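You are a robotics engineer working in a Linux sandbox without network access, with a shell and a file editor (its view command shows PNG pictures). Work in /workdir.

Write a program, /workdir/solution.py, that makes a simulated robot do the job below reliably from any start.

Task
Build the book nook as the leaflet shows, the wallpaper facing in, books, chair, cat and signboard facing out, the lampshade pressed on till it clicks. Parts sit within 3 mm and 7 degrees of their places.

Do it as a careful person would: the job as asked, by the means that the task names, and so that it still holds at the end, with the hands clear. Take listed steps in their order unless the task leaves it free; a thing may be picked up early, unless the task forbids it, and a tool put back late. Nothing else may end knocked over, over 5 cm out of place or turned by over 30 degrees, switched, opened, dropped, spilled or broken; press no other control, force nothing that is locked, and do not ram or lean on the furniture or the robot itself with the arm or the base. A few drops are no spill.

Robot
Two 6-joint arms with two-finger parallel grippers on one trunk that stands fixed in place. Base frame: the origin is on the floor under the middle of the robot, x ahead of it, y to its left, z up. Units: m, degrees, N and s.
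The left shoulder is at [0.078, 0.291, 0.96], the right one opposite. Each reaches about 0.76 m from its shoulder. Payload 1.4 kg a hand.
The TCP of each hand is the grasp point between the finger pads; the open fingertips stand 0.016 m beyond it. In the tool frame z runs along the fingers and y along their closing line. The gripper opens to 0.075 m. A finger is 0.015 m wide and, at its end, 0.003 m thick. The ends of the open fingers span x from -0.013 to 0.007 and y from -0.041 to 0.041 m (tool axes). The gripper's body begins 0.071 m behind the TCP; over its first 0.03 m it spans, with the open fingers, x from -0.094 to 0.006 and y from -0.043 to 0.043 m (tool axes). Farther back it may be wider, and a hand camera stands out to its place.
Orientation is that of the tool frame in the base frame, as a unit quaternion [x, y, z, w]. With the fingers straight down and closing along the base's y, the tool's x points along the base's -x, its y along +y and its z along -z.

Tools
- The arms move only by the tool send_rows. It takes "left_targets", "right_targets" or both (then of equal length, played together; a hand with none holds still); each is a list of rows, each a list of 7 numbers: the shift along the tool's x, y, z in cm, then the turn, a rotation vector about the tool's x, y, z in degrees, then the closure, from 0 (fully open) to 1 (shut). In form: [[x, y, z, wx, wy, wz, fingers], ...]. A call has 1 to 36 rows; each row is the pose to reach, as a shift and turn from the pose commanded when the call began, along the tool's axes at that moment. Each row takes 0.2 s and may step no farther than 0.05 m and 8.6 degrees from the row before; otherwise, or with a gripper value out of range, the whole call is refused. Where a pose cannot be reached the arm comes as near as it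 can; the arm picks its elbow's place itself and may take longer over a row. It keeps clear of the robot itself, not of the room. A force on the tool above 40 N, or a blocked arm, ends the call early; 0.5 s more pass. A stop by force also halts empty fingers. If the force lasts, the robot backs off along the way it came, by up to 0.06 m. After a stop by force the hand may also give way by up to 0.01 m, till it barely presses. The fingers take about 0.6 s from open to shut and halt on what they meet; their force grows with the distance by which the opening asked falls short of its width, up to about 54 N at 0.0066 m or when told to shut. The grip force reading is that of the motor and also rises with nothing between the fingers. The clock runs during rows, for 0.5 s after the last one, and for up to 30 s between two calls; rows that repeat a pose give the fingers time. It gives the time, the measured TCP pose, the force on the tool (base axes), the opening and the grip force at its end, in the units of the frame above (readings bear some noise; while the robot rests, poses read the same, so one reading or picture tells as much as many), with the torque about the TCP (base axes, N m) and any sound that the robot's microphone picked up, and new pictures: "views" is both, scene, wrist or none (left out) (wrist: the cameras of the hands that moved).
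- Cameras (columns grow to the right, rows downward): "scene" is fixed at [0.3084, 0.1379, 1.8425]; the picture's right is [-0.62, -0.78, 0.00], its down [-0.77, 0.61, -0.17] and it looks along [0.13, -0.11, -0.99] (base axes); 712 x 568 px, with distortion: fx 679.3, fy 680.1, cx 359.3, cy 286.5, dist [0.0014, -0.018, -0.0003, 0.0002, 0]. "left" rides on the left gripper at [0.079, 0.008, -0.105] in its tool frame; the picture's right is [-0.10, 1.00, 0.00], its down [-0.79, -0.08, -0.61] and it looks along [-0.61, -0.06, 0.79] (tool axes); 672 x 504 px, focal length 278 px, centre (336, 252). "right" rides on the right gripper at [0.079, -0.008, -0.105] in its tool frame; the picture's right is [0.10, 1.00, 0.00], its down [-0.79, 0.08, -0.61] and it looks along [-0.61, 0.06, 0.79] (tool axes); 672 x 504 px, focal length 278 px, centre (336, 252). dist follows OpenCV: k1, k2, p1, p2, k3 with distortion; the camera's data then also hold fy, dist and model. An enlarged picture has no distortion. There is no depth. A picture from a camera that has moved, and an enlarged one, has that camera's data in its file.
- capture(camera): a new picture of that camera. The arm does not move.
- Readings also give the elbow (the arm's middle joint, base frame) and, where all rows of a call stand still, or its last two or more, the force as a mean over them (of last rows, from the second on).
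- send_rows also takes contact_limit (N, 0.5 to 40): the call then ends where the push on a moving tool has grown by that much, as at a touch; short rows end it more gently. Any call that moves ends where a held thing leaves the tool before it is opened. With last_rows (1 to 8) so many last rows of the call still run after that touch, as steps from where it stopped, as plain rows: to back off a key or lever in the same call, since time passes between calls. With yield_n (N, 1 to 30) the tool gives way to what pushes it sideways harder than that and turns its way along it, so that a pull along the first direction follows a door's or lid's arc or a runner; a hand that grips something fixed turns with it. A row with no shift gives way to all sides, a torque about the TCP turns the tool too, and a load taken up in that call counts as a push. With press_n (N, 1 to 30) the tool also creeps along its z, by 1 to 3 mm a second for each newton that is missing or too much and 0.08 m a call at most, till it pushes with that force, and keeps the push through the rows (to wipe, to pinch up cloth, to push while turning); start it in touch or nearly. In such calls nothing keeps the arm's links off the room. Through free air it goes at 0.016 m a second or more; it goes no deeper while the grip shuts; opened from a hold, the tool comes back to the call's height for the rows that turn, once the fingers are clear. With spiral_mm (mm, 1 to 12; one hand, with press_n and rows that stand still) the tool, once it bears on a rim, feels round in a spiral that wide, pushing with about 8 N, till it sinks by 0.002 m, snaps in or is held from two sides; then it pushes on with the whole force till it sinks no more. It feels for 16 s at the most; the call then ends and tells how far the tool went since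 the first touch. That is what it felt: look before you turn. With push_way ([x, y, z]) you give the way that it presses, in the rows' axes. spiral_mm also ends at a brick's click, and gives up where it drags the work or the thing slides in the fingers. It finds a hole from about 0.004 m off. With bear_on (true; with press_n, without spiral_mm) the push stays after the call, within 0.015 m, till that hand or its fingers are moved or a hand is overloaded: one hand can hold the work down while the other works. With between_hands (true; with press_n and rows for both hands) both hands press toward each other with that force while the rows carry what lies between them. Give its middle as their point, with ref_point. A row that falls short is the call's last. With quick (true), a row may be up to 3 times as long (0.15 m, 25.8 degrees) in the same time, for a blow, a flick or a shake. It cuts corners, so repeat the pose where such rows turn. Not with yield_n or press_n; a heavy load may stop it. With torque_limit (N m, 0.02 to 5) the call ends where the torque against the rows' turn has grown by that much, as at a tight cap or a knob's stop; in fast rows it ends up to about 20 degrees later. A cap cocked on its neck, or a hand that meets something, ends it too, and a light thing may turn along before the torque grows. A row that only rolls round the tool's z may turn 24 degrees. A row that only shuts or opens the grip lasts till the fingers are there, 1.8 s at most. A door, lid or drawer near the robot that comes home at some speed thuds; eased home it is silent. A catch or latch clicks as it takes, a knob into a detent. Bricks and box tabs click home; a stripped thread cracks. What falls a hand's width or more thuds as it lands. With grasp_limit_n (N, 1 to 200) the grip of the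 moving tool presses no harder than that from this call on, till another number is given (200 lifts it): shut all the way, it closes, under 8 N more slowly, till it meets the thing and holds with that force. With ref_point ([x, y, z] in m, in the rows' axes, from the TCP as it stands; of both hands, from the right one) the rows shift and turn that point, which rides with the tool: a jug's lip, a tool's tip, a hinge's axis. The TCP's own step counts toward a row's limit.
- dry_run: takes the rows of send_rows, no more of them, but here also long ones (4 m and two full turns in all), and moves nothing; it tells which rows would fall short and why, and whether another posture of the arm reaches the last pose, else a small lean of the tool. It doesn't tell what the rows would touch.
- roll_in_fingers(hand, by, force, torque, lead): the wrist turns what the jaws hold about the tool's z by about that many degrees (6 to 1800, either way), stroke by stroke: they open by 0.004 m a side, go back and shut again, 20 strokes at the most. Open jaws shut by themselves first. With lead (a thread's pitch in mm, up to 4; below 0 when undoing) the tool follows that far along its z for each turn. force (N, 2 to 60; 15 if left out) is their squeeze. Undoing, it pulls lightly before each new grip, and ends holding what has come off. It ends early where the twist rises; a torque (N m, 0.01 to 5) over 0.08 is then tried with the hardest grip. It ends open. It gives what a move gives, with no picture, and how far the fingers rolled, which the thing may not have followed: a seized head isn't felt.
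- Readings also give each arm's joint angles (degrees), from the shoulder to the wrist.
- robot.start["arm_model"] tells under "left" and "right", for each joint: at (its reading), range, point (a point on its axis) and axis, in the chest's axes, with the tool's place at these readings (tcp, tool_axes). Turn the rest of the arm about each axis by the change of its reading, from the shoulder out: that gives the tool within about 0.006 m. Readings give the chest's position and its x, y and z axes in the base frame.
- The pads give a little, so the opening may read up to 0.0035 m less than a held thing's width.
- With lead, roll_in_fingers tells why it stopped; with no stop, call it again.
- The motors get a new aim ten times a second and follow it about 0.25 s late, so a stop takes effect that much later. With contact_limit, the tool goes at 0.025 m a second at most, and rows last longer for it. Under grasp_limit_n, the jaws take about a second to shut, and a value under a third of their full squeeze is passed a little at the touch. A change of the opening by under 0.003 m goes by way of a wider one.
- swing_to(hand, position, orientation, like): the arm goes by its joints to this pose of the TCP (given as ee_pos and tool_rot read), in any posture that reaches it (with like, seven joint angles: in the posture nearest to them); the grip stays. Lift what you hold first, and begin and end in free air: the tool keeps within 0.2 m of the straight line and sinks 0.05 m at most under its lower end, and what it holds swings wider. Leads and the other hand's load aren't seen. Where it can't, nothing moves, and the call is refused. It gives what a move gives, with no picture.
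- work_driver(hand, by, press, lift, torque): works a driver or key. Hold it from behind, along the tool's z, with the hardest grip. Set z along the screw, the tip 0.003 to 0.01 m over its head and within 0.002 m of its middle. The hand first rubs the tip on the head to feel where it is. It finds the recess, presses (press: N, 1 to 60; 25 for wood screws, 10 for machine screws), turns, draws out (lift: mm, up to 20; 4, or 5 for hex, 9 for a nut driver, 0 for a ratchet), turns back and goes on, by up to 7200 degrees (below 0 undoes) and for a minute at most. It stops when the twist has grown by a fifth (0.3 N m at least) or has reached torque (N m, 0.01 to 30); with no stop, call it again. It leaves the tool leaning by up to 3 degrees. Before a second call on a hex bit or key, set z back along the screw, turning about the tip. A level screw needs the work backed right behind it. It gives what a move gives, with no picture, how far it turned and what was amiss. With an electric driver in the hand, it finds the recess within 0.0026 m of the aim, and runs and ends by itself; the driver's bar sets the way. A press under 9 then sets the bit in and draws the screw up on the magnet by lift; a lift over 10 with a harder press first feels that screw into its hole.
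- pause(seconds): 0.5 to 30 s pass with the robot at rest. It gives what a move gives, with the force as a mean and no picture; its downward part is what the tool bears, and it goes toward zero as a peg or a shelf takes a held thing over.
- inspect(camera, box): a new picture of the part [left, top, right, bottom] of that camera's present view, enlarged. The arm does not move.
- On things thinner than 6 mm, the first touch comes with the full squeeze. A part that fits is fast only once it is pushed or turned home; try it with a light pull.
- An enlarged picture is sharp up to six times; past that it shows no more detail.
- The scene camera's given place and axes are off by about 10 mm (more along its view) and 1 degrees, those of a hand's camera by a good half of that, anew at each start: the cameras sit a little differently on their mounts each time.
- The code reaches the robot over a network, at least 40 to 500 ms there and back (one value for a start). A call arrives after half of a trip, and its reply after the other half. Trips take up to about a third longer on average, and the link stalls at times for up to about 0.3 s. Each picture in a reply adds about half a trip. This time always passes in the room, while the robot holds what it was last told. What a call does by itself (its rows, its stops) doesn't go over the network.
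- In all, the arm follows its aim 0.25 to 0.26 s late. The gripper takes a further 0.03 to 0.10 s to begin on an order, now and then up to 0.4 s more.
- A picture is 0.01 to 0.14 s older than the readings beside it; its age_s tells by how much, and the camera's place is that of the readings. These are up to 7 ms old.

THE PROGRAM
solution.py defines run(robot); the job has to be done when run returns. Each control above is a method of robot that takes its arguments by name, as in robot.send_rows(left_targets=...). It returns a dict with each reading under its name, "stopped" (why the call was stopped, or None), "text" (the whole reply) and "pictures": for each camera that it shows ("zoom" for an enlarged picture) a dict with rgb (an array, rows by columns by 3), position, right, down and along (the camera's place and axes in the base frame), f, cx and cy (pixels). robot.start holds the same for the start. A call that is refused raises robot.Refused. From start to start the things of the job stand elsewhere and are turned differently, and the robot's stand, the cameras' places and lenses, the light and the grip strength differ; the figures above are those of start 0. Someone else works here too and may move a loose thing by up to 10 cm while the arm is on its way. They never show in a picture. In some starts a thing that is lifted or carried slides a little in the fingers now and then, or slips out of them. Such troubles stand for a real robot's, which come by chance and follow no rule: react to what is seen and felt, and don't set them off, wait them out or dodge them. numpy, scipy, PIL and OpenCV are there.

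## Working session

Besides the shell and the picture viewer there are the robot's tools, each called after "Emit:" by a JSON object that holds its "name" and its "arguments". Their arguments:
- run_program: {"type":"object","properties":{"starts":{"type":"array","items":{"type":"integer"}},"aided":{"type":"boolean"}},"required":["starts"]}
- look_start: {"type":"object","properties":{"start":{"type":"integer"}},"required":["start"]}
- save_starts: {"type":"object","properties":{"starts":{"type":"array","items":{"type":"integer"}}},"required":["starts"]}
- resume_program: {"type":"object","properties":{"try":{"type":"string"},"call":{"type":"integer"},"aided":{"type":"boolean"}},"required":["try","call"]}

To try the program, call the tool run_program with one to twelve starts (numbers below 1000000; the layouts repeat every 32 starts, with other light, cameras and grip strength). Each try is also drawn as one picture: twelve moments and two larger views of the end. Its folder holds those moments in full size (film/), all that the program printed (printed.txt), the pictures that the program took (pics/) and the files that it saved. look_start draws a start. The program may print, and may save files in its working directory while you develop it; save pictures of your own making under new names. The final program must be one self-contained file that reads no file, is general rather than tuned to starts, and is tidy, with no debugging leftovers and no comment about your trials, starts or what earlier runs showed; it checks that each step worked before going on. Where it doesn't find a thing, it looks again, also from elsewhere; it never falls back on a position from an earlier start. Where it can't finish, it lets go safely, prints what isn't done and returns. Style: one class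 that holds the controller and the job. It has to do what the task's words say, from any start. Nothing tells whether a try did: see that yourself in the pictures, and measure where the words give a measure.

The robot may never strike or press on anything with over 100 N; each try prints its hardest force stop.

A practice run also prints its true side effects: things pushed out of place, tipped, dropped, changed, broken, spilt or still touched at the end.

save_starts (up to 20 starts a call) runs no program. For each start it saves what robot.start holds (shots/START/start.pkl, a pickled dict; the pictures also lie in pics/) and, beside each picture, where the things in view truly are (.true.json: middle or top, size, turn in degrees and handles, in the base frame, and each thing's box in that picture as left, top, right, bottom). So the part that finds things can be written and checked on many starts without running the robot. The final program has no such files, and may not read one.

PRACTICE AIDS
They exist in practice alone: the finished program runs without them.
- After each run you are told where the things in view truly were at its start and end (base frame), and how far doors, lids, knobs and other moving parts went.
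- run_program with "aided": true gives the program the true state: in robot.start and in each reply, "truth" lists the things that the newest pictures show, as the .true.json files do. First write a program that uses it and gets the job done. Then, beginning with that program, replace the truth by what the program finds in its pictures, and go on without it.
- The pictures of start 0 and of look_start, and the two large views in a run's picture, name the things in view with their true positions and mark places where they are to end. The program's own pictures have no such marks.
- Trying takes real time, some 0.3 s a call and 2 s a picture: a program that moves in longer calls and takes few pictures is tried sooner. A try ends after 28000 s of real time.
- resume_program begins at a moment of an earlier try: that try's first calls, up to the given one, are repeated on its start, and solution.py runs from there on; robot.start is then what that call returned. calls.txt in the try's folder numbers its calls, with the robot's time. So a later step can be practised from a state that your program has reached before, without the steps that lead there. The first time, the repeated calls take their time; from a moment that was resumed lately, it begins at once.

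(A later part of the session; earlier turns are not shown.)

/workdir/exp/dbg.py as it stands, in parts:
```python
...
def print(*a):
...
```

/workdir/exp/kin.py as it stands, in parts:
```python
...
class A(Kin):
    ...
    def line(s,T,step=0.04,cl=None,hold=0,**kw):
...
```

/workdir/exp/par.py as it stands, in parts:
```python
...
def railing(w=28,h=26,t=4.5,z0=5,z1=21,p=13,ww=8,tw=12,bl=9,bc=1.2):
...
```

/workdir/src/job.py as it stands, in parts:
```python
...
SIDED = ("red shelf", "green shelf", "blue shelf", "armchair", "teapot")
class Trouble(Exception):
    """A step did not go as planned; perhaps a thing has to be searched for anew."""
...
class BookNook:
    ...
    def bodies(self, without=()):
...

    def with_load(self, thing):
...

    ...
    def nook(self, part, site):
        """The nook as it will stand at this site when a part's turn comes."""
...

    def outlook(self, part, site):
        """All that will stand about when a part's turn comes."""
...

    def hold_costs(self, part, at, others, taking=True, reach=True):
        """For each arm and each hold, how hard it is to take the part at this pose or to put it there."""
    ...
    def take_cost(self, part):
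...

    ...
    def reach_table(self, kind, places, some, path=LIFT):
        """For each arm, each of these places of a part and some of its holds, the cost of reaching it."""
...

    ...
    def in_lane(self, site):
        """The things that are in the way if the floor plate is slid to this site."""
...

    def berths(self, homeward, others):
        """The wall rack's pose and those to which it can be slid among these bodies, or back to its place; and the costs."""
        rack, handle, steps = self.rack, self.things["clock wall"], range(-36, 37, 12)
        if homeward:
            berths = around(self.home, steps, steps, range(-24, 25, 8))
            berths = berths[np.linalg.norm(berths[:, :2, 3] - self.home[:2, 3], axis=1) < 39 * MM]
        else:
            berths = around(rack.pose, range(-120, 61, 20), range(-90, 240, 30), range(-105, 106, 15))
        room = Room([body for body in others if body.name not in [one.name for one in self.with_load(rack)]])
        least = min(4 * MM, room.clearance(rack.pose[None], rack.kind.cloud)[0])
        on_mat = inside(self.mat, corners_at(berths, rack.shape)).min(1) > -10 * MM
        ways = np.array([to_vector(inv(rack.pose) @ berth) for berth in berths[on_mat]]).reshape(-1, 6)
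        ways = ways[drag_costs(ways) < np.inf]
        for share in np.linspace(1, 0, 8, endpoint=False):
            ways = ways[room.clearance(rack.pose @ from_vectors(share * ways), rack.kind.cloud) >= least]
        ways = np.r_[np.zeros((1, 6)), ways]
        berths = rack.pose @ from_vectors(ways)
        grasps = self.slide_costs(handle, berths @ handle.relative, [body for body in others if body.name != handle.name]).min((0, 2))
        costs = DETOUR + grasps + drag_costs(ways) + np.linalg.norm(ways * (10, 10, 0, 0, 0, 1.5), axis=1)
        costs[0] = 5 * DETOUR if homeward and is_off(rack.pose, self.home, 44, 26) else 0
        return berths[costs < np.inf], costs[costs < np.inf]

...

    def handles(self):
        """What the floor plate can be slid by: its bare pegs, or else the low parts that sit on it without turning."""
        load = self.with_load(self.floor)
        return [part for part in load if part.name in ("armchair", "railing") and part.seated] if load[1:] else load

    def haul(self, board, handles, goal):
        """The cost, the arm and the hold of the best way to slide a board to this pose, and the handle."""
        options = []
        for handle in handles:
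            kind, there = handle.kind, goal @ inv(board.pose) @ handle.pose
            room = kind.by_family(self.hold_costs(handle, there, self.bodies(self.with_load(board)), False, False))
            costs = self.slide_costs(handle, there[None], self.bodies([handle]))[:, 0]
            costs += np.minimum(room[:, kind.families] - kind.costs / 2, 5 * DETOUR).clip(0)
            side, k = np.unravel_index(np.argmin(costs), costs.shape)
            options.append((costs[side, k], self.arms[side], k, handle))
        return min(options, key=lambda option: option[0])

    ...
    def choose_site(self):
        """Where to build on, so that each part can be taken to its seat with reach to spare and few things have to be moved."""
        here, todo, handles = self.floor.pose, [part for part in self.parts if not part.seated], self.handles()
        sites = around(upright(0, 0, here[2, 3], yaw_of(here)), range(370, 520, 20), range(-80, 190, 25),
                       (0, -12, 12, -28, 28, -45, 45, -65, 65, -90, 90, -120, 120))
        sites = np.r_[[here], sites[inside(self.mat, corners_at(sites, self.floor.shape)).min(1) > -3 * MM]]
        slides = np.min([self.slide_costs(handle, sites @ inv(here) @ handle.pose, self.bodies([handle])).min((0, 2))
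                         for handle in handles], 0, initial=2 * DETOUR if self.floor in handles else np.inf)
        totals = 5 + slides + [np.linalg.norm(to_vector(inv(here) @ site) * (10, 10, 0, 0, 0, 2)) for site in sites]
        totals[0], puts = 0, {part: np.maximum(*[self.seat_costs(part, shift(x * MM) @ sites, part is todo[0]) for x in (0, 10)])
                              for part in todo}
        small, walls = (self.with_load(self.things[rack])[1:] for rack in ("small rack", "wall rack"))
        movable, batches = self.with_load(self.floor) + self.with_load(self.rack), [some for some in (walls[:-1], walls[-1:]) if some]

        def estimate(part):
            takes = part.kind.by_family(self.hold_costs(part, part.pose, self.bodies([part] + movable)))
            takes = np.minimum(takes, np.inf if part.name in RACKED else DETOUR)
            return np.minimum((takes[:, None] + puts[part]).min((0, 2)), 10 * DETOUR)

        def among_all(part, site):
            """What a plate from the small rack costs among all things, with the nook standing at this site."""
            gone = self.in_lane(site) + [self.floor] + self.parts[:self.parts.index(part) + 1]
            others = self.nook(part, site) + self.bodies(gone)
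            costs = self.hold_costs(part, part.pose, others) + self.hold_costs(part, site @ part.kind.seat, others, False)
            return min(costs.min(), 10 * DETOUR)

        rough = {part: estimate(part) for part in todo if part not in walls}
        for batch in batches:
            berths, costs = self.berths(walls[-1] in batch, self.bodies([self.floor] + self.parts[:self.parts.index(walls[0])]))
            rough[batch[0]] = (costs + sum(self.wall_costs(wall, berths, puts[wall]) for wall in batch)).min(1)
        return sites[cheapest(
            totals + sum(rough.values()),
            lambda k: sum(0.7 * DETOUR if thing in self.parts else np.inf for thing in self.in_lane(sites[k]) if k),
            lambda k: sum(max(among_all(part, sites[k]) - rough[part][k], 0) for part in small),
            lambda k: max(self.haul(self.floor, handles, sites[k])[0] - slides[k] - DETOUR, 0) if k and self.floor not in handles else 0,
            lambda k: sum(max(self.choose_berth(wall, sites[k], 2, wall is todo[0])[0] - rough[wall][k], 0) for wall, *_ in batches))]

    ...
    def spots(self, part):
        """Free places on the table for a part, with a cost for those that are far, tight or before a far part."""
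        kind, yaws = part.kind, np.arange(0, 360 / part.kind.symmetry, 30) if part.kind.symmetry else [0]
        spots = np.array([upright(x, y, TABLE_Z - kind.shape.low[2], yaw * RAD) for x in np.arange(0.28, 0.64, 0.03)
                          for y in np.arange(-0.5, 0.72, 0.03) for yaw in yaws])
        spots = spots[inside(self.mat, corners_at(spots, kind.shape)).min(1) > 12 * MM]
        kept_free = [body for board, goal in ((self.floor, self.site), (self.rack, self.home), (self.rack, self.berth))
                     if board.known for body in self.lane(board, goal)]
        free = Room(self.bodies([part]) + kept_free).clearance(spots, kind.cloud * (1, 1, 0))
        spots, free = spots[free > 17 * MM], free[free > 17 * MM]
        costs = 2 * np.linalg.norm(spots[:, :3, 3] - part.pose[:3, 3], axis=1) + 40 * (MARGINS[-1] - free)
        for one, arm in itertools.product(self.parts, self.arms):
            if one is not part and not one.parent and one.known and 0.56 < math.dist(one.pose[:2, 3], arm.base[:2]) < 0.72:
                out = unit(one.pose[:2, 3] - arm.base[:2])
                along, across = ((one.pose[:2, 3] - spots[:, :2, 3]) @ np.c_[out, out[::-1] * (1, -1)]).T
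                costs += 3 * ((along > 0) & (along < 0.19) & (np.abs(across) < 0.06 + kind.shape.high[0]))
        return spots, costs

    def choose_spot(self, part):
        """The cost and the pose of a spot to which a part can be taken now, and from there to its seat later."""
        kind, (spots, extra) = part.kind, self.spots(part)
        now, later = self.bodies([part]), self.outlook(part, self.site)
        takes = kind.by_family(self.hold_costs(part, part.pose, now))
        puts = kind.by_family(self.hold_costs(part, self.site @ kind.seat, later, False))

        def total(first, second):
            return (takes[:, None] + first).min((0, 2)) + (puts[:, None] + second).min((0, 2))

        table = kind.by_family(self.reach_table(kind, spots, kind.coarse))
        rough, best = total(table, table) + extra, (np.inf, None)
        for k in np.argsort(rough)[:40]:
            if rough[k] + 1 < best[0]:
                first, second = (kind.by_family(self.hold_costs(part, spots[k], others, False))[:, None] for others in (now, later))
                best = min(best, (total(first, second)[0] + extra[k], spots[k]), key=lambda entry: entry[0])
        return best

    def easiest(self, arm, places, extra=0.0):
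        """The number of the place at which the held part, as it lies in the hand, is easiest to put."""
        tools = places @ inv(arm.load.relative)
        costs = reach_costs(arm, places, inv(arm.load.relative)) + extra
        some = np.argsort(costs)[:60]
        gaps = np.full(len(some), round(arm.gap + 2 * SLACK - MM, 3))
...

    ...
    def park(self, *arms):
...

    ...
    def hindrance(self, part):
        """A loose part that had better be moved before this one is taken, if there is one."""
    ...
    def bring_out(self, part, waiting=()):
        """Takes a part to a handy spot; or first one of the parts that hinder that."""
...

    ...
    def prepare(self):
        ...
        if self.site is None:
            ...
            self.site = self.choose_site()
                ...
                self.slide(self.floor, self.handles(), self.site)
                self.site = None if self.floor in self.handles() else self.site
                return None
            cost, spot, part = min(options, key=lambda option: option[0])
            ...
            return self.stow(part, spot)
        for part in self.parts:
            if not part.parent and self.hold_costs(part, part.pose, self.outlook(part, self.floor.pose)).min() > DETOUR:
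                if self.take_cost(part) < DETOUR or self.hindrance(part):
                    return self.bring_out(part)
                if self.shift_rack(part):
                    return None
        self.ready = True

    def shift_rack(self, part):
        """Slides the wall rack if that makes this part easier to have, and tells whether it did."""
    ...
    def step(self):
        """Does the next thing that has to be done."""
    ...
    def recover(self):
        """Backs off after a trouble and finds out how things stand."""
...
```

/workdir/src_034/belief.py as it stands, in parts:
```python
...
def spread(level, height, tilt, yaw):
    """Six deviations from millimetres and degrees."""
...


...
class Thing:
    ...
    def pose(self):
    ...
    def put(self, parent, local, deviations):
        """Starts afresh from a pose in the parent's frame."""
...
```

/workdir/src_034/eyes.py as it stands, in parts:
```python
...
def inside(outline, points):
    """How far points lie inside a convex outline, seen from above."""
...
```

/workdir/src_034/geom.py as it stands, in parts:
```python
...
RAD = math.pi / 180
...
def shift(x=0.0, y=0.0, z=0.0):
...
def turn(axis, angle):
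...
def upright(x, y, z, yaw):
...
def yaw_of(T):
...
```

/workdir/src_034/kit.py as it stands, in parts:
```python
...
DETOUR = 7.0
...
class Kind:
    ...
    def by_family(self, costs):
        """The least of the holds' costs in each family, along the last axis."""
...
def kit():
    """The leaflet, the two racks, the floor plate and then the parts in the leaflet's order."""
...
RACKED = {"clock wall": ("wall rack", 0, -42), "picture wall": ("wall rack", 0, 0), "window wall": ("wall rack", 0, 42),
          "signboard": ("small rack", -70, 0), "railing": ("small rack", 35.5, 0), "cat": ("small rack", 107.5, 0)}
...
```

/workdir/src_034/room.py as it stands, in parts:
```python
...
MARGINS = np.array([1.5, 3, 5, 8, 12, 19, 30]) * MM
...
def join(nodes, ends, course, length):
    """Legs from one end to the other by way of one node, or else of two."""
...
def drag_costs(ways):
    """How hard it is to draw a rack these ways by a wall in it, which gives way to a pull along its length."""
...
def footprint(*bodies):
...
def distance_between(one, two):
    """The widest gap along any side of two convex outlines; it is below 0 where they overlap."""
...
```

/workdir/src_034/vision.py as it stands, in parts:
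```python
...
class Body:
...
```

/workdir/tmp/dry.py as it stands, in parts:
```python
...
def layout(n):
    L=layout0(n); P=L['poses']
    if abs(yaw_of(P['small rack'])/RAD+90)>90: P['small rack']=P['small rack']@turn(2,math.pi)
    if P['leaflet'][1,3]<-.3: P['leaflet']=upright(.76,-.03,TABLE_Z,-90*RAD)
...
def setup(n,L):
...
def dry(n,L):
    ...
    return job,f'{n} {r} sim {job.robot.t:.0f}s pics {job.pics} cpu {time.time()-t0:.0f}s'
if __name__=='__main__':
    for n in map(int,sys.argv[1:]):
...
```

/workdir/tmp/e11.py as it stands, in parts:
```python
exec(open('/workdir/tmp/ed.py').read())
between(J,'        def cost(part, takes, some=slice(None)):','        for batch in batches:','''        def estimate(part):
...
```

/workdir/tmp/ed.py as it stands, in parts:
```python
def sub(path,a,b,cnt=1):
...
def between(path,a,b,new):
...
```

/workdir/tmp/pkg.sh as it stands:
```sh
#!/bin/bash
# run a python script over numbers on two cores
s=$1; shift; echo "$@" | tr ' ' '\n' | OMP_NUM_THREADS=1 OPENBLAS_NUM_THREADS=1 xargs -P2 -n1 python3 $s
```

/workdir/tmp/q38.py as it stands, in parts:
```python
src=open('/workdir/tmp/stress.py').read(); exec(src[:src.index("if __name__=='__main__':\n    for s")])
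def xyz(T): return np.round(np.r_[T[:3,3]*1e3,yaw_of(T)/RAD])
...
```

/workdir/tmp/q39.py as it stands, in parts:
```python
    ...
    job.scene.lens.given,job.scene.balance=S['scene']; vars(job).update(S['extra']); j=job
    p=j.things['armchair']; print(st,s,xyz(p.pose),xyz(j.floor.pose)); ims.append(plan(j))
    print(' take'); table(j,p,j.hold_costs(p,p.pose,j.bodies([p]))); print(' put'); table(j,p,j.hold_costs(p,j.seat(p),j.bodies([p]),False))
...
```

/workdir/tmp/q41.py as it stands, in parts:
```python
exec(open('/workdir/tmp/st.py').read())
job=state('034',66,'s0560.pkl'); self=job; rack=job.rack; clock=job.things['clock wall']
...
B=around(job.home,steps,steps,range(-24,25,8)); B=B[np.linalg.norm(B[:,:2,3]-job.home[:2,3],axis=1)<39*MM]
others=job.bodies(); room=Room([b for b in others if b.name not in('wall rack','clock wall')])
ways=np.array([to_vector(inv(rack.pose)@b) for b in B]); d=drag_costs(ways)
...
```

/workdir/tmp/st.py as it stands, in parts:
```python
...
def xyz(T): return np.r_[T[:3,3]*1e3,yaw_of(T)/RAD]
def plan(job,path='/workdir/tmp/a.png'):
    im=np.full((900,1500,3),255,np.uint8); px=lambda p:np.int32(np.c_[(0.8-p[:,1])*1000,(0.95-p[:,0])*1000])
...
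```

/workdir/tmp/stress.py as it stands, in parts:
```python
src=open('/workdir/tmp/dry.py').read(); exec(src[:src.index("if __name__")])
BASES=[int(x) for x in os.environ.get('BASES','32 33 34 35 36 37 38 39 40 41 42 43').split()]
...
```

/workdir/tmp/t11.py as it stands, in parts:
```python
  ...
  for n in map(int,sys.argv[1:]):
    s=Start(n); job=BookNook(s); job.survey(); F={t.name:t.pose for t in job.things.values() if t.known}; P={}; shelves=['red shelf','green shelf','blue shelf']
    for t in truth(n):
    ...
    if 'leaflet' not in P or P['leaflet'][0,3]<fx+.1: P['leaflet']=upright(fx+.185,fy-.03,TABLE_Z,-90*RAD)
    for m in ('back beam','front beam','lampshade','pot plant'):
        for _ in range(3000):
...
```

```bash
cd /workdir; cat > tmp/q42.py <<'E'
src=open('/workdir/tmp/dry.py').read(); exec(src[:src.index("if __name__")])
ims=[]
src2=open('/workdir/tmp/st.py').read(); exec(src2[src2.index('def xyz'):])
for n in list(range(32,44))+list(range(12,22)):
    L=layout(n); P=L['poses']; print(n,*[np.round(xyz(P[k])[[0,1,3]]).astype(int) for k in('floor','wall rack','small rack','leaflet','armchair','red shelf','teapot')])
    im=plan(setup(n,L)); cv2.putText(im,str(n),(10,50),0,2,(0,0,0),2); ims.append(cv2.resize(im,None,fx=.42,fy=.42,interpolation=cv2.INTER_AREA))
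ims+= [ims[0]*0+255]*2
cv2.imwrite('tmp/a.png',np.concatenate([np.concatenate(ims[i:i+4],1) for i in range(0,24,4)]))
import resource; print(resource.getrusage(0).ru_maxrss)
E
python3 tmp/q42.py; free -m
```

```text
32 [561 117 -87] [ 572  314 -101] [421 380 -84] [743 132 -92] [ 452 -177 -161] [688  19 -61] [666 109 169]
33 [ 581  -18 -174] [608 225 -91] [456 221 -79] [760 -30 -90] [ 539 -158  114] [ 545 -261  -81] [ 489 -342 -160]
34 [550  90 -91] [621 300 -72] [489 376 -92] [757 123 -98] [ 400 -308  157] [ 425 -130  -92] [ 564 -112  128]
35 [ 465  106 -178] [461 319 -77] [315 306 -91] [650  54 -91] [ 333 -157  -55] [465 -61 164] [597  25 124]
36 [497  83 110] [488 302 -73] [348 337 -93] [639  30 -94] [ 389 -285  158] [ 426 -157 -147] [463 -65 120]
37 [522  30 -89] [530 249 -73] [394 294 -97] [ 717  -16 -100] [ 567 -337  113] [ 368 -194  151] [ 591 -269 -158]
38 [ 570  140 -102] [579 406 -66] [440 438 -89] [750  49 -85] [ 523 -153 -107] [ 653 -166  -17] [ 466  -92 -160]
39 [549  40 -69] [494 250 -82] [359 304 -93] [722  70 -85] [ 568 -245  134] [ 496 -144  -83] [453 -93 110]
40 [555 124 -95] [538 374 -90] [410 391 -94] [719   7 -87] [497 -49  60] [ 641  279 -104] [648 -35  67]
41 [515  57 -86] [488 263 -87] [380 327 -88] [686 -60 -90] [598 -92 -78] [ 388  -89 -173] [380 -47  96]
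42 [503  14 -90] [556 237 -94] [424 250 -80] [676  18 -93] [ 548 -195   67] [ 542 -332  -90] [ 433 -188 -176]
43 [555 109 -92] [541 305 -95] [395 378 -89] [766 162 -95] [684  63  -6] [674 284 -85] [ 465 -194  123]
12 [494  65 147] [459 325 -67] [315 339 -80] [677  63 -78] [ 582 -115  117] [ 383 -287  -84] [ 432  -81 -148]
13 [459 134 -87] [432 389 -87] [305 366 -83] [673 105 -89] [608 177 -70] [373 -31 -96] [ 440 -168  -74]
14 [513  38  92] [ 526  251 -114] [379 296 -91] [693 -34 -80] [ 531 -106  179] [ 480 -347   70] [ 522 -234 -132]
15 [518  78 101] [549 288 -96] [ 403  356 -104] [702 113 -85] [618 -71  82] [ 604 -229 -112] [ 488 -114   -6]
16 [537  36 -94] [509 272 -89] [ 379  303 -100] [ 690 -119  -88] [ 389 -332  119] [ 352 -240    9] [ 585 -237  -14]
17 [581  16 -95] [ 575  241 -128] [407 293 -91] [712  83 -91] [ 620 -336  137] [ 501 -257  -69] [ 516 -341  -45]
18 [559  99 -95] [559 296 -92] [434 364 -87] [764  10 -78] [ 493 -134 -157] [ 498 -259  -89] [ 640 -232  123]
19 [564 217  -1] [502 391 -92] [370 410 -93] [677 210 -92] [ 545   89 -165] [ 624   86 -123] [ 604 -120  127]
20 [514  78 -80] [ 545  301 -127] [381 328 -86] [689  84 -92] [ 688 -216  121] [ 575 -101 -165] [ 492 -290   24]
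21 [452  78 -89] [ 521  293 -101] [387 353 -82] [637  48 -90] [ 589 -290  179] [ 356 -282  116] [414 -40 -91]
130860
               total        used        free      shared  buff/cache   available
Mem:            3984         380        3464          13         376        3603
Swap:              0           0           0
```

View /workdir/tmp/a.png

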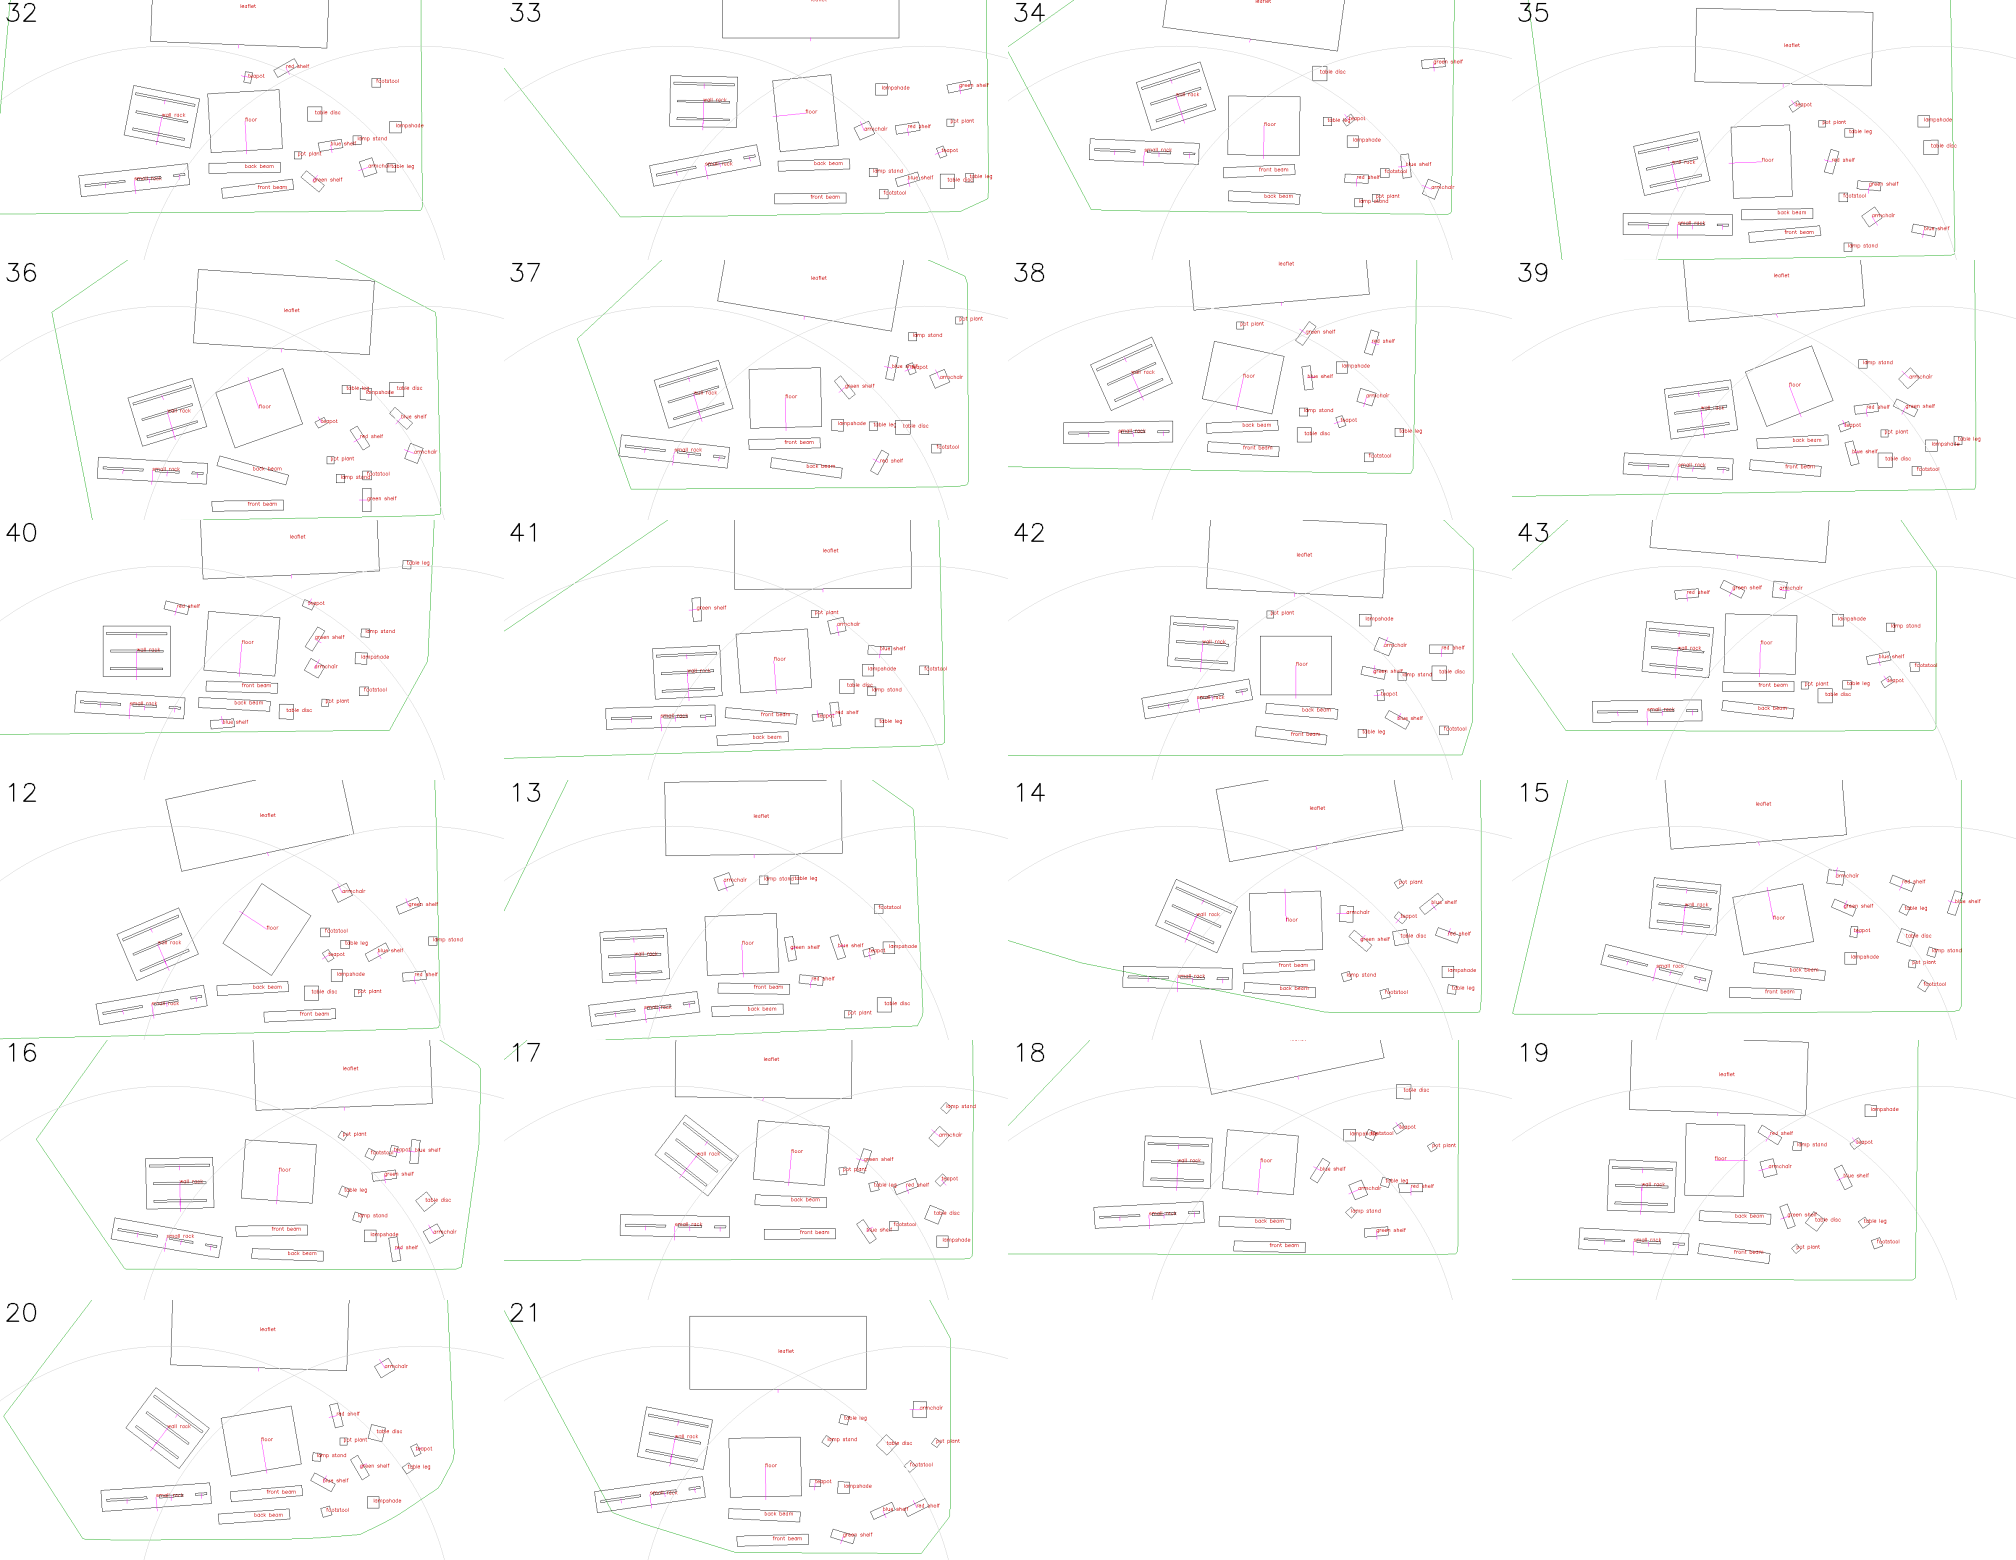

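```bash
cd /workdir; cat > tmp/e50.py <<'E'
exec(open('/workdir/tmp/ed.py').read())
sub(J,'''        costs = DETOUR + grasps + drag_costs(ways) + np.linalg.norm(ways * (10, 10, 0, 0, 0, 1.5), axis=1)
''','''        costs = DETOUR + np.minimum(grasps, 2 * DETOUR) + drag_costs(ways) + np.linalg.norm(ways * (10, 10, 0, 0, 0, 1.5), axis=1)
''')
between(J,'    def handles(self):','    def haul(','''    def handles(self):
        """What the floor plate can be slid by: the pegs that are still free, or the railing."""
        load = self.with_load(self.floor)
        return [one for one in (self.floor, self.things["railing"]) if one in load and (not load[1:] or self.take_cost(one) < np.inf)]

''')
sub(J,'''                         for handle in handles], 0, initial=2 * DETOUR if self.floor in handles else np.inf)''','''                         for handle in handles], 0, initial=2 * DETOUR)''')
between(J,'        def among_all(part, site):','        rough = {part: estimate','''        def among_all(parts, k):
            """How much more these parts cost among all things. A loose part can be moved first, if it can be taken now."""
            gone, more = self.in_lane(sites[k]) + [self.floor], 0
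            for part in parts:
                others = self.nook(part, sites[k]) + self.bodies(gone + self.parts[:self.parts.index(part) + 1])
                takes = self.hold_costs(part, part.pose, others) if part.parent or part is todo[0] else takings[part]
                if not part.parent:
                    takes = np.minimum(takes, DETOUR + (part is todo[0] and self.take_cost(part)))
                costs = takes + self.hold_costs(part, sites[k] @ part.kind.seat, others, False)
                more += max(min(costs.min(), 10 * DETOUR) - rough[part][k], 0)
            return more

''')
between(J,'        def estimate(part):','        def among_all','''        takings = {part: self.hold_costs(part, part.pose, self.bodies([part] + movable)) for part in todo if part not in walls}

        def estimate(part):
            takes = np.minimum(part.kind.by_family(takings[part]), np.inf if part.parent else DETOUR)
            return np.minimum((takes[:, None] + puts[part]).min((0, 2)), 10 * DETOUR)

''')
sub(J,'''        rough = {part: estimate(part) for part in todo if part not in walls}
''','''        rough = {part: estimate(part) for part in takings}
        loose = [part for part in takings if not part.parent and (part.name in SIDED or part is todo[0])]
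''')
sub(J,'''            lambda k: sum(max(among_all(part, sites[k]) - rough[part][k], 0) for part in small),
''','''            functools.partial(among_all, small), functools.partial(among_all, loose),
''')
sub(J,'''if k and self.floor not in handles else 0,''','''if k and self.with_load(self.floor)[1:] else 0,''')
between(J,'        table = kind.by_family(self.reach_table(kind, spots, kind.coarse))','    def easiest(','''        table = kind.by_family(self.reach_table(kind, spots, kind.coarse) + kind.costs / 2)
        rough, best = total(table, table) + extra, (np.inf, None)
        for _ in range(60 * bool(len(spots))):
            k = np.argmin(rough)
            if rough[k] + 1 >= best[0]:
                break
            first, second = (kind.by_family(self.hold_costs(part, spots[k], others, False))[:, None] for others in (now, later))
            cost = total(first, second)[0] + extra[k]
            alike = (np.linalg.norm(spots[:, :2, 3] - spots[k, :2, 3], axis=1) < 0.05) & (spots[:, :2, 0] @ spots[k, :2, 0] > 0.8)
            rough += alike * min(cost - rough[k], 4) / 2
            best, rough[k] = min(best, (cost, spots[k]), key=lambda entry: entry[0]), np.inf
        return best

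''')
sub(J,'''        costs = 2 * np.linalg.norm(spots[:, :3, 3] - part.pose[:3, 3], axis=1) + 40 * (MARGINS[-1] - free)
''','''        costs = 2 * np.linalg.norm(spots[:, :3, 3] - part.pose[:3, 3], axis=1) + 40 * (MARGINS[-1] - free)
        costs += 20 * np.maximum(0.22 - np.linalg.norm(spots[:, :2, 3] - self.site[:2, 3], axis=1), 0) * (part.name in SIDED)
''')
sub(J,'''                self.site = None if self.floor in self.handles() else self.site
''','''                self.site = None
''')
between(J,'''        for part in self.parts:
            if not part.parent and self.hold_costs(part, part.pose, self.outlook''','''        self.ready = True''','''        for part in self.parts:
            later = 0 if part.parent else self.hold_costs(part, part.pose, self.outlook(part, self.floor.pose)).min()
            if later > DETOUR:
                if self.take_cost(part) < DETOUR or self.hindrance(part):
                    return self.bring_out(part)
                if self.shift_rack(part):
                    return None
''')
E
python3 tmp/e50.py; cat tmp/ed.py; cat > tmp/stress.py <<'E'
src=open('/workdir/tmp/dry.py').read(); exec(src[:src.index("if __name__")])
import re
BASES=[int(x) for x in os.environ.get('BASES',' '.join(map(str,list(range(32,44))+list(range(12,22))))).split()]
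KINDS={k.name:k for k in kit()}; LOOSE=[k for k in list(KINDS)[4:15]]
def fp(name,T): return footprint(Body(KINDS[name].shape,T))
def reach(T): return min(math.dist(T[:2,3],(.06,y)) for y in(.3,-.3))
def synth(seed):
    r=np.random.default_rng(seed); n=BASES[seed%len(BASES)]; L=layout(n); P={k:v.copy() for k,v in L['poses'].items() if k not in RACKED and k not in LOOSE}
    B=layout(BASES[r.integers(len(BASES))])['poses']; C=layout(BASES[r.integers(len(BASES))])['poses']; D=layout(BASES[r.integers(len(BASES))])['poses']
    def free(name,T,gap=.014):
        o=fp(name,T)
        return (inside(L['mat'],o).min()>.004 or name=='small rack') and all(distance_between(o,fp(m,P[m]))>gap for m in P if m!=name)
    def jig(name,T0,d,a,tries=40):
        for _ in range(tries):
            T=shift(*r.uniform(-d,d,2))@T0@turn(2,r.uniform(-a,a)*RAD)
            if free(name,T) and (name not in LOOSE or reach(T)<.67): P[name]=T; return True
    jig('floor',upright(*P['floor'][:3,3],yaw_of(C['floor'])),.012,8); jig('wall rack',upright(*P['wall rack'][:3,3],yaw_of(D['wall rack'])),.015,6); jig('small rack',P['small rack'],.01,6)
    for m in('back beam','front beam'): jig(m,P[m],.008,6)
    off=P['floor'][:3,3]-B['floor'][:3,3]
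    for m,o in zip(LOOSE,r.permutation(LOOSE)):
        for d in(.015,.04,.08,.15,.3):
            if jig(m,shift(*off)@B[o],d,180): break
    return n,dict(mat=L['mat'],poses=dict(P,**{k:None for k in RACKED}))
class Noisy(Dry):
    def nudge(s,t,d,a): t.put(None,shift(*s.r.normal(0,d,2))@t.pose@turn(2,s.r.normal(0,a)*RAD),spread(1,1,1,1))
    def slide(s,b,h,goal): super().slide(b,h,goal); s.nudge(b,.0025,1.5)
    def set_down(s,arm,spots,c): t=arm.load; super().set_down(arm,spots,c); s.nudge(t,.0015,1.5*bool(t.kind.symmetry))
    def take(s,arm,thing,k):
        s.takes+=1; t=thing.parent or thing
        if s.takes in s.moves and not t.parent and not(t is s.floor and s.with_load(t)[1:]) and not t.name.endswith('rack'):
            for _ in range(100):
                a=s.r.uniform(0,7); T=shift(*s.r.uniform(.04,.1)*np.array([math.cos(a),math.sin(a)]))@t.pose; o=fp(t.name,T)
                if inside(s.mat,o).min()>.004 and reach(T)<.67 and all(distance_between(o,footprint(u.body))>.01 for u in s.things.values() if u is not t and not u.parent):
                    t.put(None,T,spread(1,1,1,1)); s.line.append(f'MOVED {t.name}'); raise Trouble('moved')
        super().take(arm,thing,k)
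    def review(s): s.park(*s.arms); s.lost=set(); s.reviewed()
    def reviewed(s): pass
def noisy(seed,stop=None):
    n,L=synth(seed); job=setup(n,L); job.__class__=Noisy; job.r=np.random.default_rng(seed); job.takes=0; job.moves=set(job.r.integers(1,20,2)); t0=time.time(); tr=[]
    for i in range(80):
        if all(p.seated for p in job.parts) or len(tr)>2 and tr[-1]==tr[-2] or i==stop: break
        try: job.step()
        except Trouble as e:
            if str(e)!='moved': tr.append(str(e)); job.line.append('!'+str(e))
            job.recover()
    return n,L,job,('ok' if all(p.seated for p in job.parts) else 'FAIL')+f' {sorted(set(tr))} steps {i} sim {job.robot.t:.0f}s cpu {time.time()-t0:.0f}s'
if __name__=='__main__':
    for s in map(int,sys.argv[1:]):
        n,L,job,r=noisy(s); hard=[l for l in job.line if l.startswith('MOVED') or any(float(x)>4.5 for x in re.findall(r'[c+](\d+\.\d|inf)',l))]
        y=lambda m:round(yaw_of(L['poses'][m])/RAD); sl=[l.split()[0][:3] for l in job.line if 'SLIDE' in l]; first=next((i for i,l in enumerate(job.line) if l.startswith('red') and 'STOW' not in l),99)
        print(f'S{s}',n,r,y('floor'),y('wall rack'),'stows',sum('STOW' in l for l in job.line),'slides',*sl,'MID'*any('SLIDE' in l and l[:3] in('flo','rai') for l in job.line[first:]),'|',' | '.join(l.split(' S')[0] for l in hard),flush=True)
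E
time FAST=1 tmp/pkg.sh tmp/stress.py $(seq 0 43) > tmp/stress1.txt 2>&1; cut -c1-200 tmp/stress1.txt
```

```text
def sub(path,a,b,cnt=1):
    path='/workdir/'+path; s=open(path).read(); assert s.count(a)>=1,(path,a); open(path,'w').write(s.replace(a,b) if cnt==0 else s.replace(a,b,cnt))
def between(path,a,b,new):
    path='/workdir/'+path; s=open(path).read(); i=s.index(a); j=s.index(b,i) if b else len(s); open(path,'w').write(s[:i]+new+s[j:])
J,A,R,K,Y,V,B='src/job.py','src/arm.py','src/room.py','src/kit.py','src/eyes.py','src/vision.py','src/belief.py'
S0 32 ok [] steps 29 sim 557s cpu 16s 96 -92 stows 4 slides flo clo clo  | MOVED footstool | MOVED teapot
S1 33 ok [] steps 29 sim 510s cpu 18s -95 -90 stows 4 slides flo clo clo  | MOVED lamp stand | MOVED lamp stand | clock wa l l30 c9.5 sk13
S2 34 ok [] steps 31 sim 553s cpu 18s -87 -78 stows 4 slides flo clo clo clo clo  | red shel r l53 c4.6+0.3+0.1 | MOVED green shelf | MOVED table disc | clock wa l l30 c11.1 sk-26
S3 35 ok [] steps 24 sim 499s cpu 21s 180 -82 stows 2 slides flo  | MOVED floor
S4 36 ok [] steps 25 sim 496s cpu 20s -78 -96 stows 3 slides flo  | MOVED table disc
S5 37 ok [] steps 26 sim 505s cpu 18s -87 -103 stows 2 slides flo clo clo  | MOVED table disc
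S6 38 FAIL ['the wall rack is out of reach'] steps 23 sim 347s cpu 16s -84 -97 stows 3 slides flo  | MOVED lampshade | MOVED armchair
S7 39 ok [] steps 25 sim 481s cpu 19s -91 -92 stows 3 slides flo  | MOVED footstool
S8 40 ok [] steps 28 sim 509s cpu 16s -95 -78 stows 3 slides flo clo clo  | MOVED blue shelf | MOVED table leg
S10 42 ok [] steps 25 sim 481s cpu 19s -89 -69 stows 3 slides flo  | MOVED teapot
S11 43 ok [] steps 26 sim 491s cpu 17s -97 -130 stows 2 slides flo clo clo  | MOVED floor
S12 12 FAIL ['the teapot is out of reach'] steps 19 sim 274s cpu 20s -91 -106 stows 2 slides flo  | MOVED blue shelf | MOVED footstool
S13 13 ok [] steps 23 sim 488s cpu 20s -4 -93 stows 2 slides flo  | 
S14 14 ok [] steps 28 sim 513s cpu 17s -93 -111 stows 3 slides flo clo clo  | MOVED floor | MOVED teapot
S15 15 ok [] steps 27 sim 535s cpu 19s 102 -98 stows 3 slides flo clo clo  | MOVED table disc
S16 16 ok [] steps 25 sim 504s cpu 17s 150 -90 stows 2 slides flo clo  | MOVED footstool
S17 17 ok [] steps 26 sim 491s cpu 15s -100 -71 stows 3 slides flo clo  | MOVED teapot
S18 18 ok [] steps 24 sim 463s cpu 14s -87 -72 stows 2 slides flo  | MOVED lamp stand | window w l l53 c4.8+0.4+0.0
S19 19 ok [] steps 27 sim 514s cpu 20s -89 -82 stows 3 slides flo clo  | MOVED pot plant | MOVED armchair
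S20 20 ok [] steps 25 sim 484s cpu 18s -94 -71 stows 3 slides flo  | MOVED blue shelf
S21 21 ok [] steps 27 sim 521s cpu 19s -93 -95 stows 2 slides flo clo clo  | MOVED pot plant | MOVED teapot
S22 32 ok [] steps 27 sim 487s cpu 15s -88 -115 stows 2 slides flo clo clo  | blue she l l0 c4.6+0.1+0.0 | MOVED pot plant | MOVED teapot
S9 41 FAIL ['the lampshade is out of reach'] steps 13 sim 160s cpu 257s 2 -96 stows 2 slides flo  | green sh l l53 c4.8+0.4+0.0 | MOVED lampshade
S23 33 ok [] steps 35 sim 586s cpu 34s 103 -90 stows 3 slides flo clo rai rai clo rai MID | MOVED front beam | MOVED table disc | cat r l38 c4.6+0.2+1.2 | clock wa l l38 c9.9 sk13
S24 34 ok [] steps 33 sim 610s cpu 44s -76 -93 stows 4 slides flo clo rai rai clo MID | clock wa l l43 c10.4 sk-13 | MOVED green shelf | MOVED green shelf
S25 35 ok [] steps 27 sim 537s cpu 21s -173 -89 stows 4 slides flo  | MOVED red shelf | MOVED lampshade
S26 36 ok [] steps 24 sim 470s cpu 19s -85 -71 stows 2 slides flo  | MOVED armchair
S27 37 ok [] steps 27 sim 521s cpu 18s 96 -74 stows 4 slides flo  | MOVED front beam | MOVED footstool
S28 38 ok [] steps 30 sim 552s cpu 17s -102 -68 stows 5 slides flo clo clo  | MOVED footstool | MOVED teapot
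S29 39 ok [] steps 24 sim 474s cpu 18s -180 -88 stows 2 slides flo  | MOVED front beam
S30 40 ok [] steps 27 sim 505s cpu 15s -95 -92 stows 2 slides flo clo clo  | MOVED floor | MOVED red shelf
S31 41 ok [] steps 25 sim 517s cpu 17s 2 -93 stows 3 slides flo  | MOVED armchair
S33 43 ok [] steps 26 sim 503s cpu 15s -84 -90 stows 2 slides flo clo clo  | MOVED lampshade
S32 42 ok [] steps 29 sim 518s cpu 24s 179 -87 stows 3 slides flo flo clo clo  | MOVED floor | MOVED teapot
S35 13 ok [] steps 24 sim 457s cpu 18s -75 -87 stows 1 slides flo  | MOVED floor | MOVED pot plant
S34 12 ok [] steps 25 sim 469s cpu 19s -87 -67 stows 2 slides flo  | MOVED back beam | MOVED back beam
S36 14 ok [] steps 26 sim 508s cpu 17s -175 -82 stows 2 slides flo clo clo  | MOVED pot plant
S37 15 ok [] steps 28 sim 545s cpu 19s 98 -92 stows 4 slides flo clo  | MOVED red shelf | MOVED footstool
S39 17 ok [] steps 26 sim 493s cpu 16s -90 -76 stows 3 slides flo clo  | MOVED armchair | armchair r l43 c4.8 sk-13
S38 16 ok [] steps 27 sim 507s cpu 24s -83 -86 stows 3 slides flo flo  | MOVED red shelf | MOVED lamp stand | teapot r l50 c8.2 sk30
S40 18 ok [] steps 28 sim 515s cpu 16s -91 -103 stows 3 slides flo clo clo  | MOVED armchair | MOVED table leg
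S41 19 ok [] steps 25 sim 507s cpu 19s -76 -93 stows 3 slides flo  | MOVED table leg
S42 20 ok [] steps 29 sim 535s cpu 27s -101 -111 stows 3 slides flo flo clo clo  | MOVED front beam | MOVED table leg
S43 21 ok [] steps 28 sim 559s cpu 21s 88 -85 stows 3 slides flo clo clo  | MOVED lampshade | MOVED armchair
real	9m21.835s
user	18m12.736s
sys	0m19.901s
```

```bash
cd /workdir; grep -c ok tmp/stress1.txt; grep -n "def handles" -A5 src/job.py; cat > tmp/q43.py <<'E'
src=open('/workdir/tmp/stress.py').read(); exec(src[:src.index("if __name__=='__main__':\n    for s")])
src2=open('/workdir/tmp/st.py').read(); exec(src2[src2.index('def xyz'):])
def keep(job,name):
    pickle.dump(dict(mat=job.mat,extra={k:getattr(job,k) for k in('site','home','berth','ready','clicked')},things={n:(getattr(t.parent,'name',None),t.relative if t.parent else t.pose,t.seated) for n,t in job.things.items()}),open(name,'wb'))
def again(seed):
    S=pickle.load(open(f'/workdir/tmp/f{seed}.pkl','rb')); n,L=synth(seed); job=setup(n,L); vars(job).update(S['extra'])
    for n,(p,T,s) in S['things'].items(): t=job.things[n]; t.put(job.things.get(p),T,spread(1,1,1,1)); t.seated=s
    return job
if __name__=='__main__' and 'IMP' not in globals():
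    seed=int(sys.argv[1]); stop=int(os.environ.get('STOP',0)) or {9:10,6:21,12:17}.get(seed)
    n,L,job,r=noisy(seed,stop); print(seed,r,' | '.join(job.line)); keep(job,f'/workdir/tmp/f{seed}.pkl'); plan(job,f'/workdir/tmp/l{seed}.png')
E
FAST=1 timeout 300 tmp/pkg.sh tmp/q43.py 6 12 9; python3 -c "
import cv2,numpy as np
cv2.imwrite('/workdir/tmp/a.png',np.concatenate([cv2.imread(f'/workdir/tmp/l{s}.png') for s in (6,12,9)]))"
```

```text
41
514:    def handles(self):
515-        """What the floor plate can be slid by: the pegs that are still free, or the railing."""
516-        load = self.with_load(self.floor)
517-        return [one for one in (self.floor, self.things["railing"]) if one in load and (not load[1:] or self.take_cost(one) < np.inf)]
518-
519-    def haul(self, board, handles, goal):
6 FAIL ['the wall rack is out of reach'] steps 21 sim 347s cpu 15s front be l l15 c0.3 STOW[0.46 0.64] | back bea l l22 c0.4 STOW[0.46 0.7 ] | floor l l15 c0.2 SLIDE[0.57 0.14]-84>[0.43 0.17]-84  | red shel l l22 c0.3+0.3+0.0 | green sh l l30 c0.4+0.4+0.0 | blue she l l22 c0.2+0.3+0.0 | pot plan l l38 c0.7+0.0+1.1 | lamp sta r l47 c1.0+0.0+0.0 | MOVED lampshade | lampshad l l47 c3.1+0.0+0.1 | MOVED armchair | armchair r l38 c1.2 STOW[ 0.61 -0.08] | armchair l l50 c2.0+0.2+0.2 | footstoo l l47 c1.3+0.0+1.1 | table le l l-8 c0.5+0.3+0.2 | table di l l38 c0.5+0.0+0.2 | teapot r l38 c1.0+0.7+2.0 | railing l l8 c0.4+0.2+0.1 | cat l l15 c0.4+0.3+0.1 | !the wall rack is out of reach
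12 FAIL ['the teapot is out of reach'] steps 17 sim 274s cpu 18s back bea l l8 c0.2 STOW[0.46 0.52] | floor l l8 c0.3 SLIDE[0.49 0.06]-91>[0.41 0.1 ]179  | red shel r l22 c0.5+0.2+0.0 | green sh l l22 c0.3+0.1+0.0 | MOVED blue shelf | blue she r l22 c0.3+0.2+0.0 | pot plan r l22 c0.1+0.0+0.1 | lamp sta r l47 c1.1+0.1+0.0 | lampshad r l15 c0.2+0.0+0.1 | armchair r l15 c0.2 STOW[ 0.31 -0.17] | armchair l l50 c1.3+0.4+0.2 | MOVED footstool | footstoo r l22 c0.1+0.2+1.2 | table le l l-8 c0.6+0.3+0.0 | table di r l43 c0.8+0.4+3.4 | !the teapot is out of reach
9 FAIL [] steps 10 sim 160s cpu 14s front be l l15 c0.3 STOW[0.55 0.43] | back bea l l8 c0.2 STOW[0.43 0.55] | floor l l15 c0.2 SLIDE[0.52 0.06]2>[0.37 0.1 ]92  | red shel r l8 c0.3+0.2+0.0 | green sh l l53 c4.8+0.4+0.0 | blue she l l15 c0.1+0.2+0.0 | pot plan r l15 c0.0+0.0+1.1 | lamp sta r l15 c0.0+0.1+0.1 | MOVED lampshade
```

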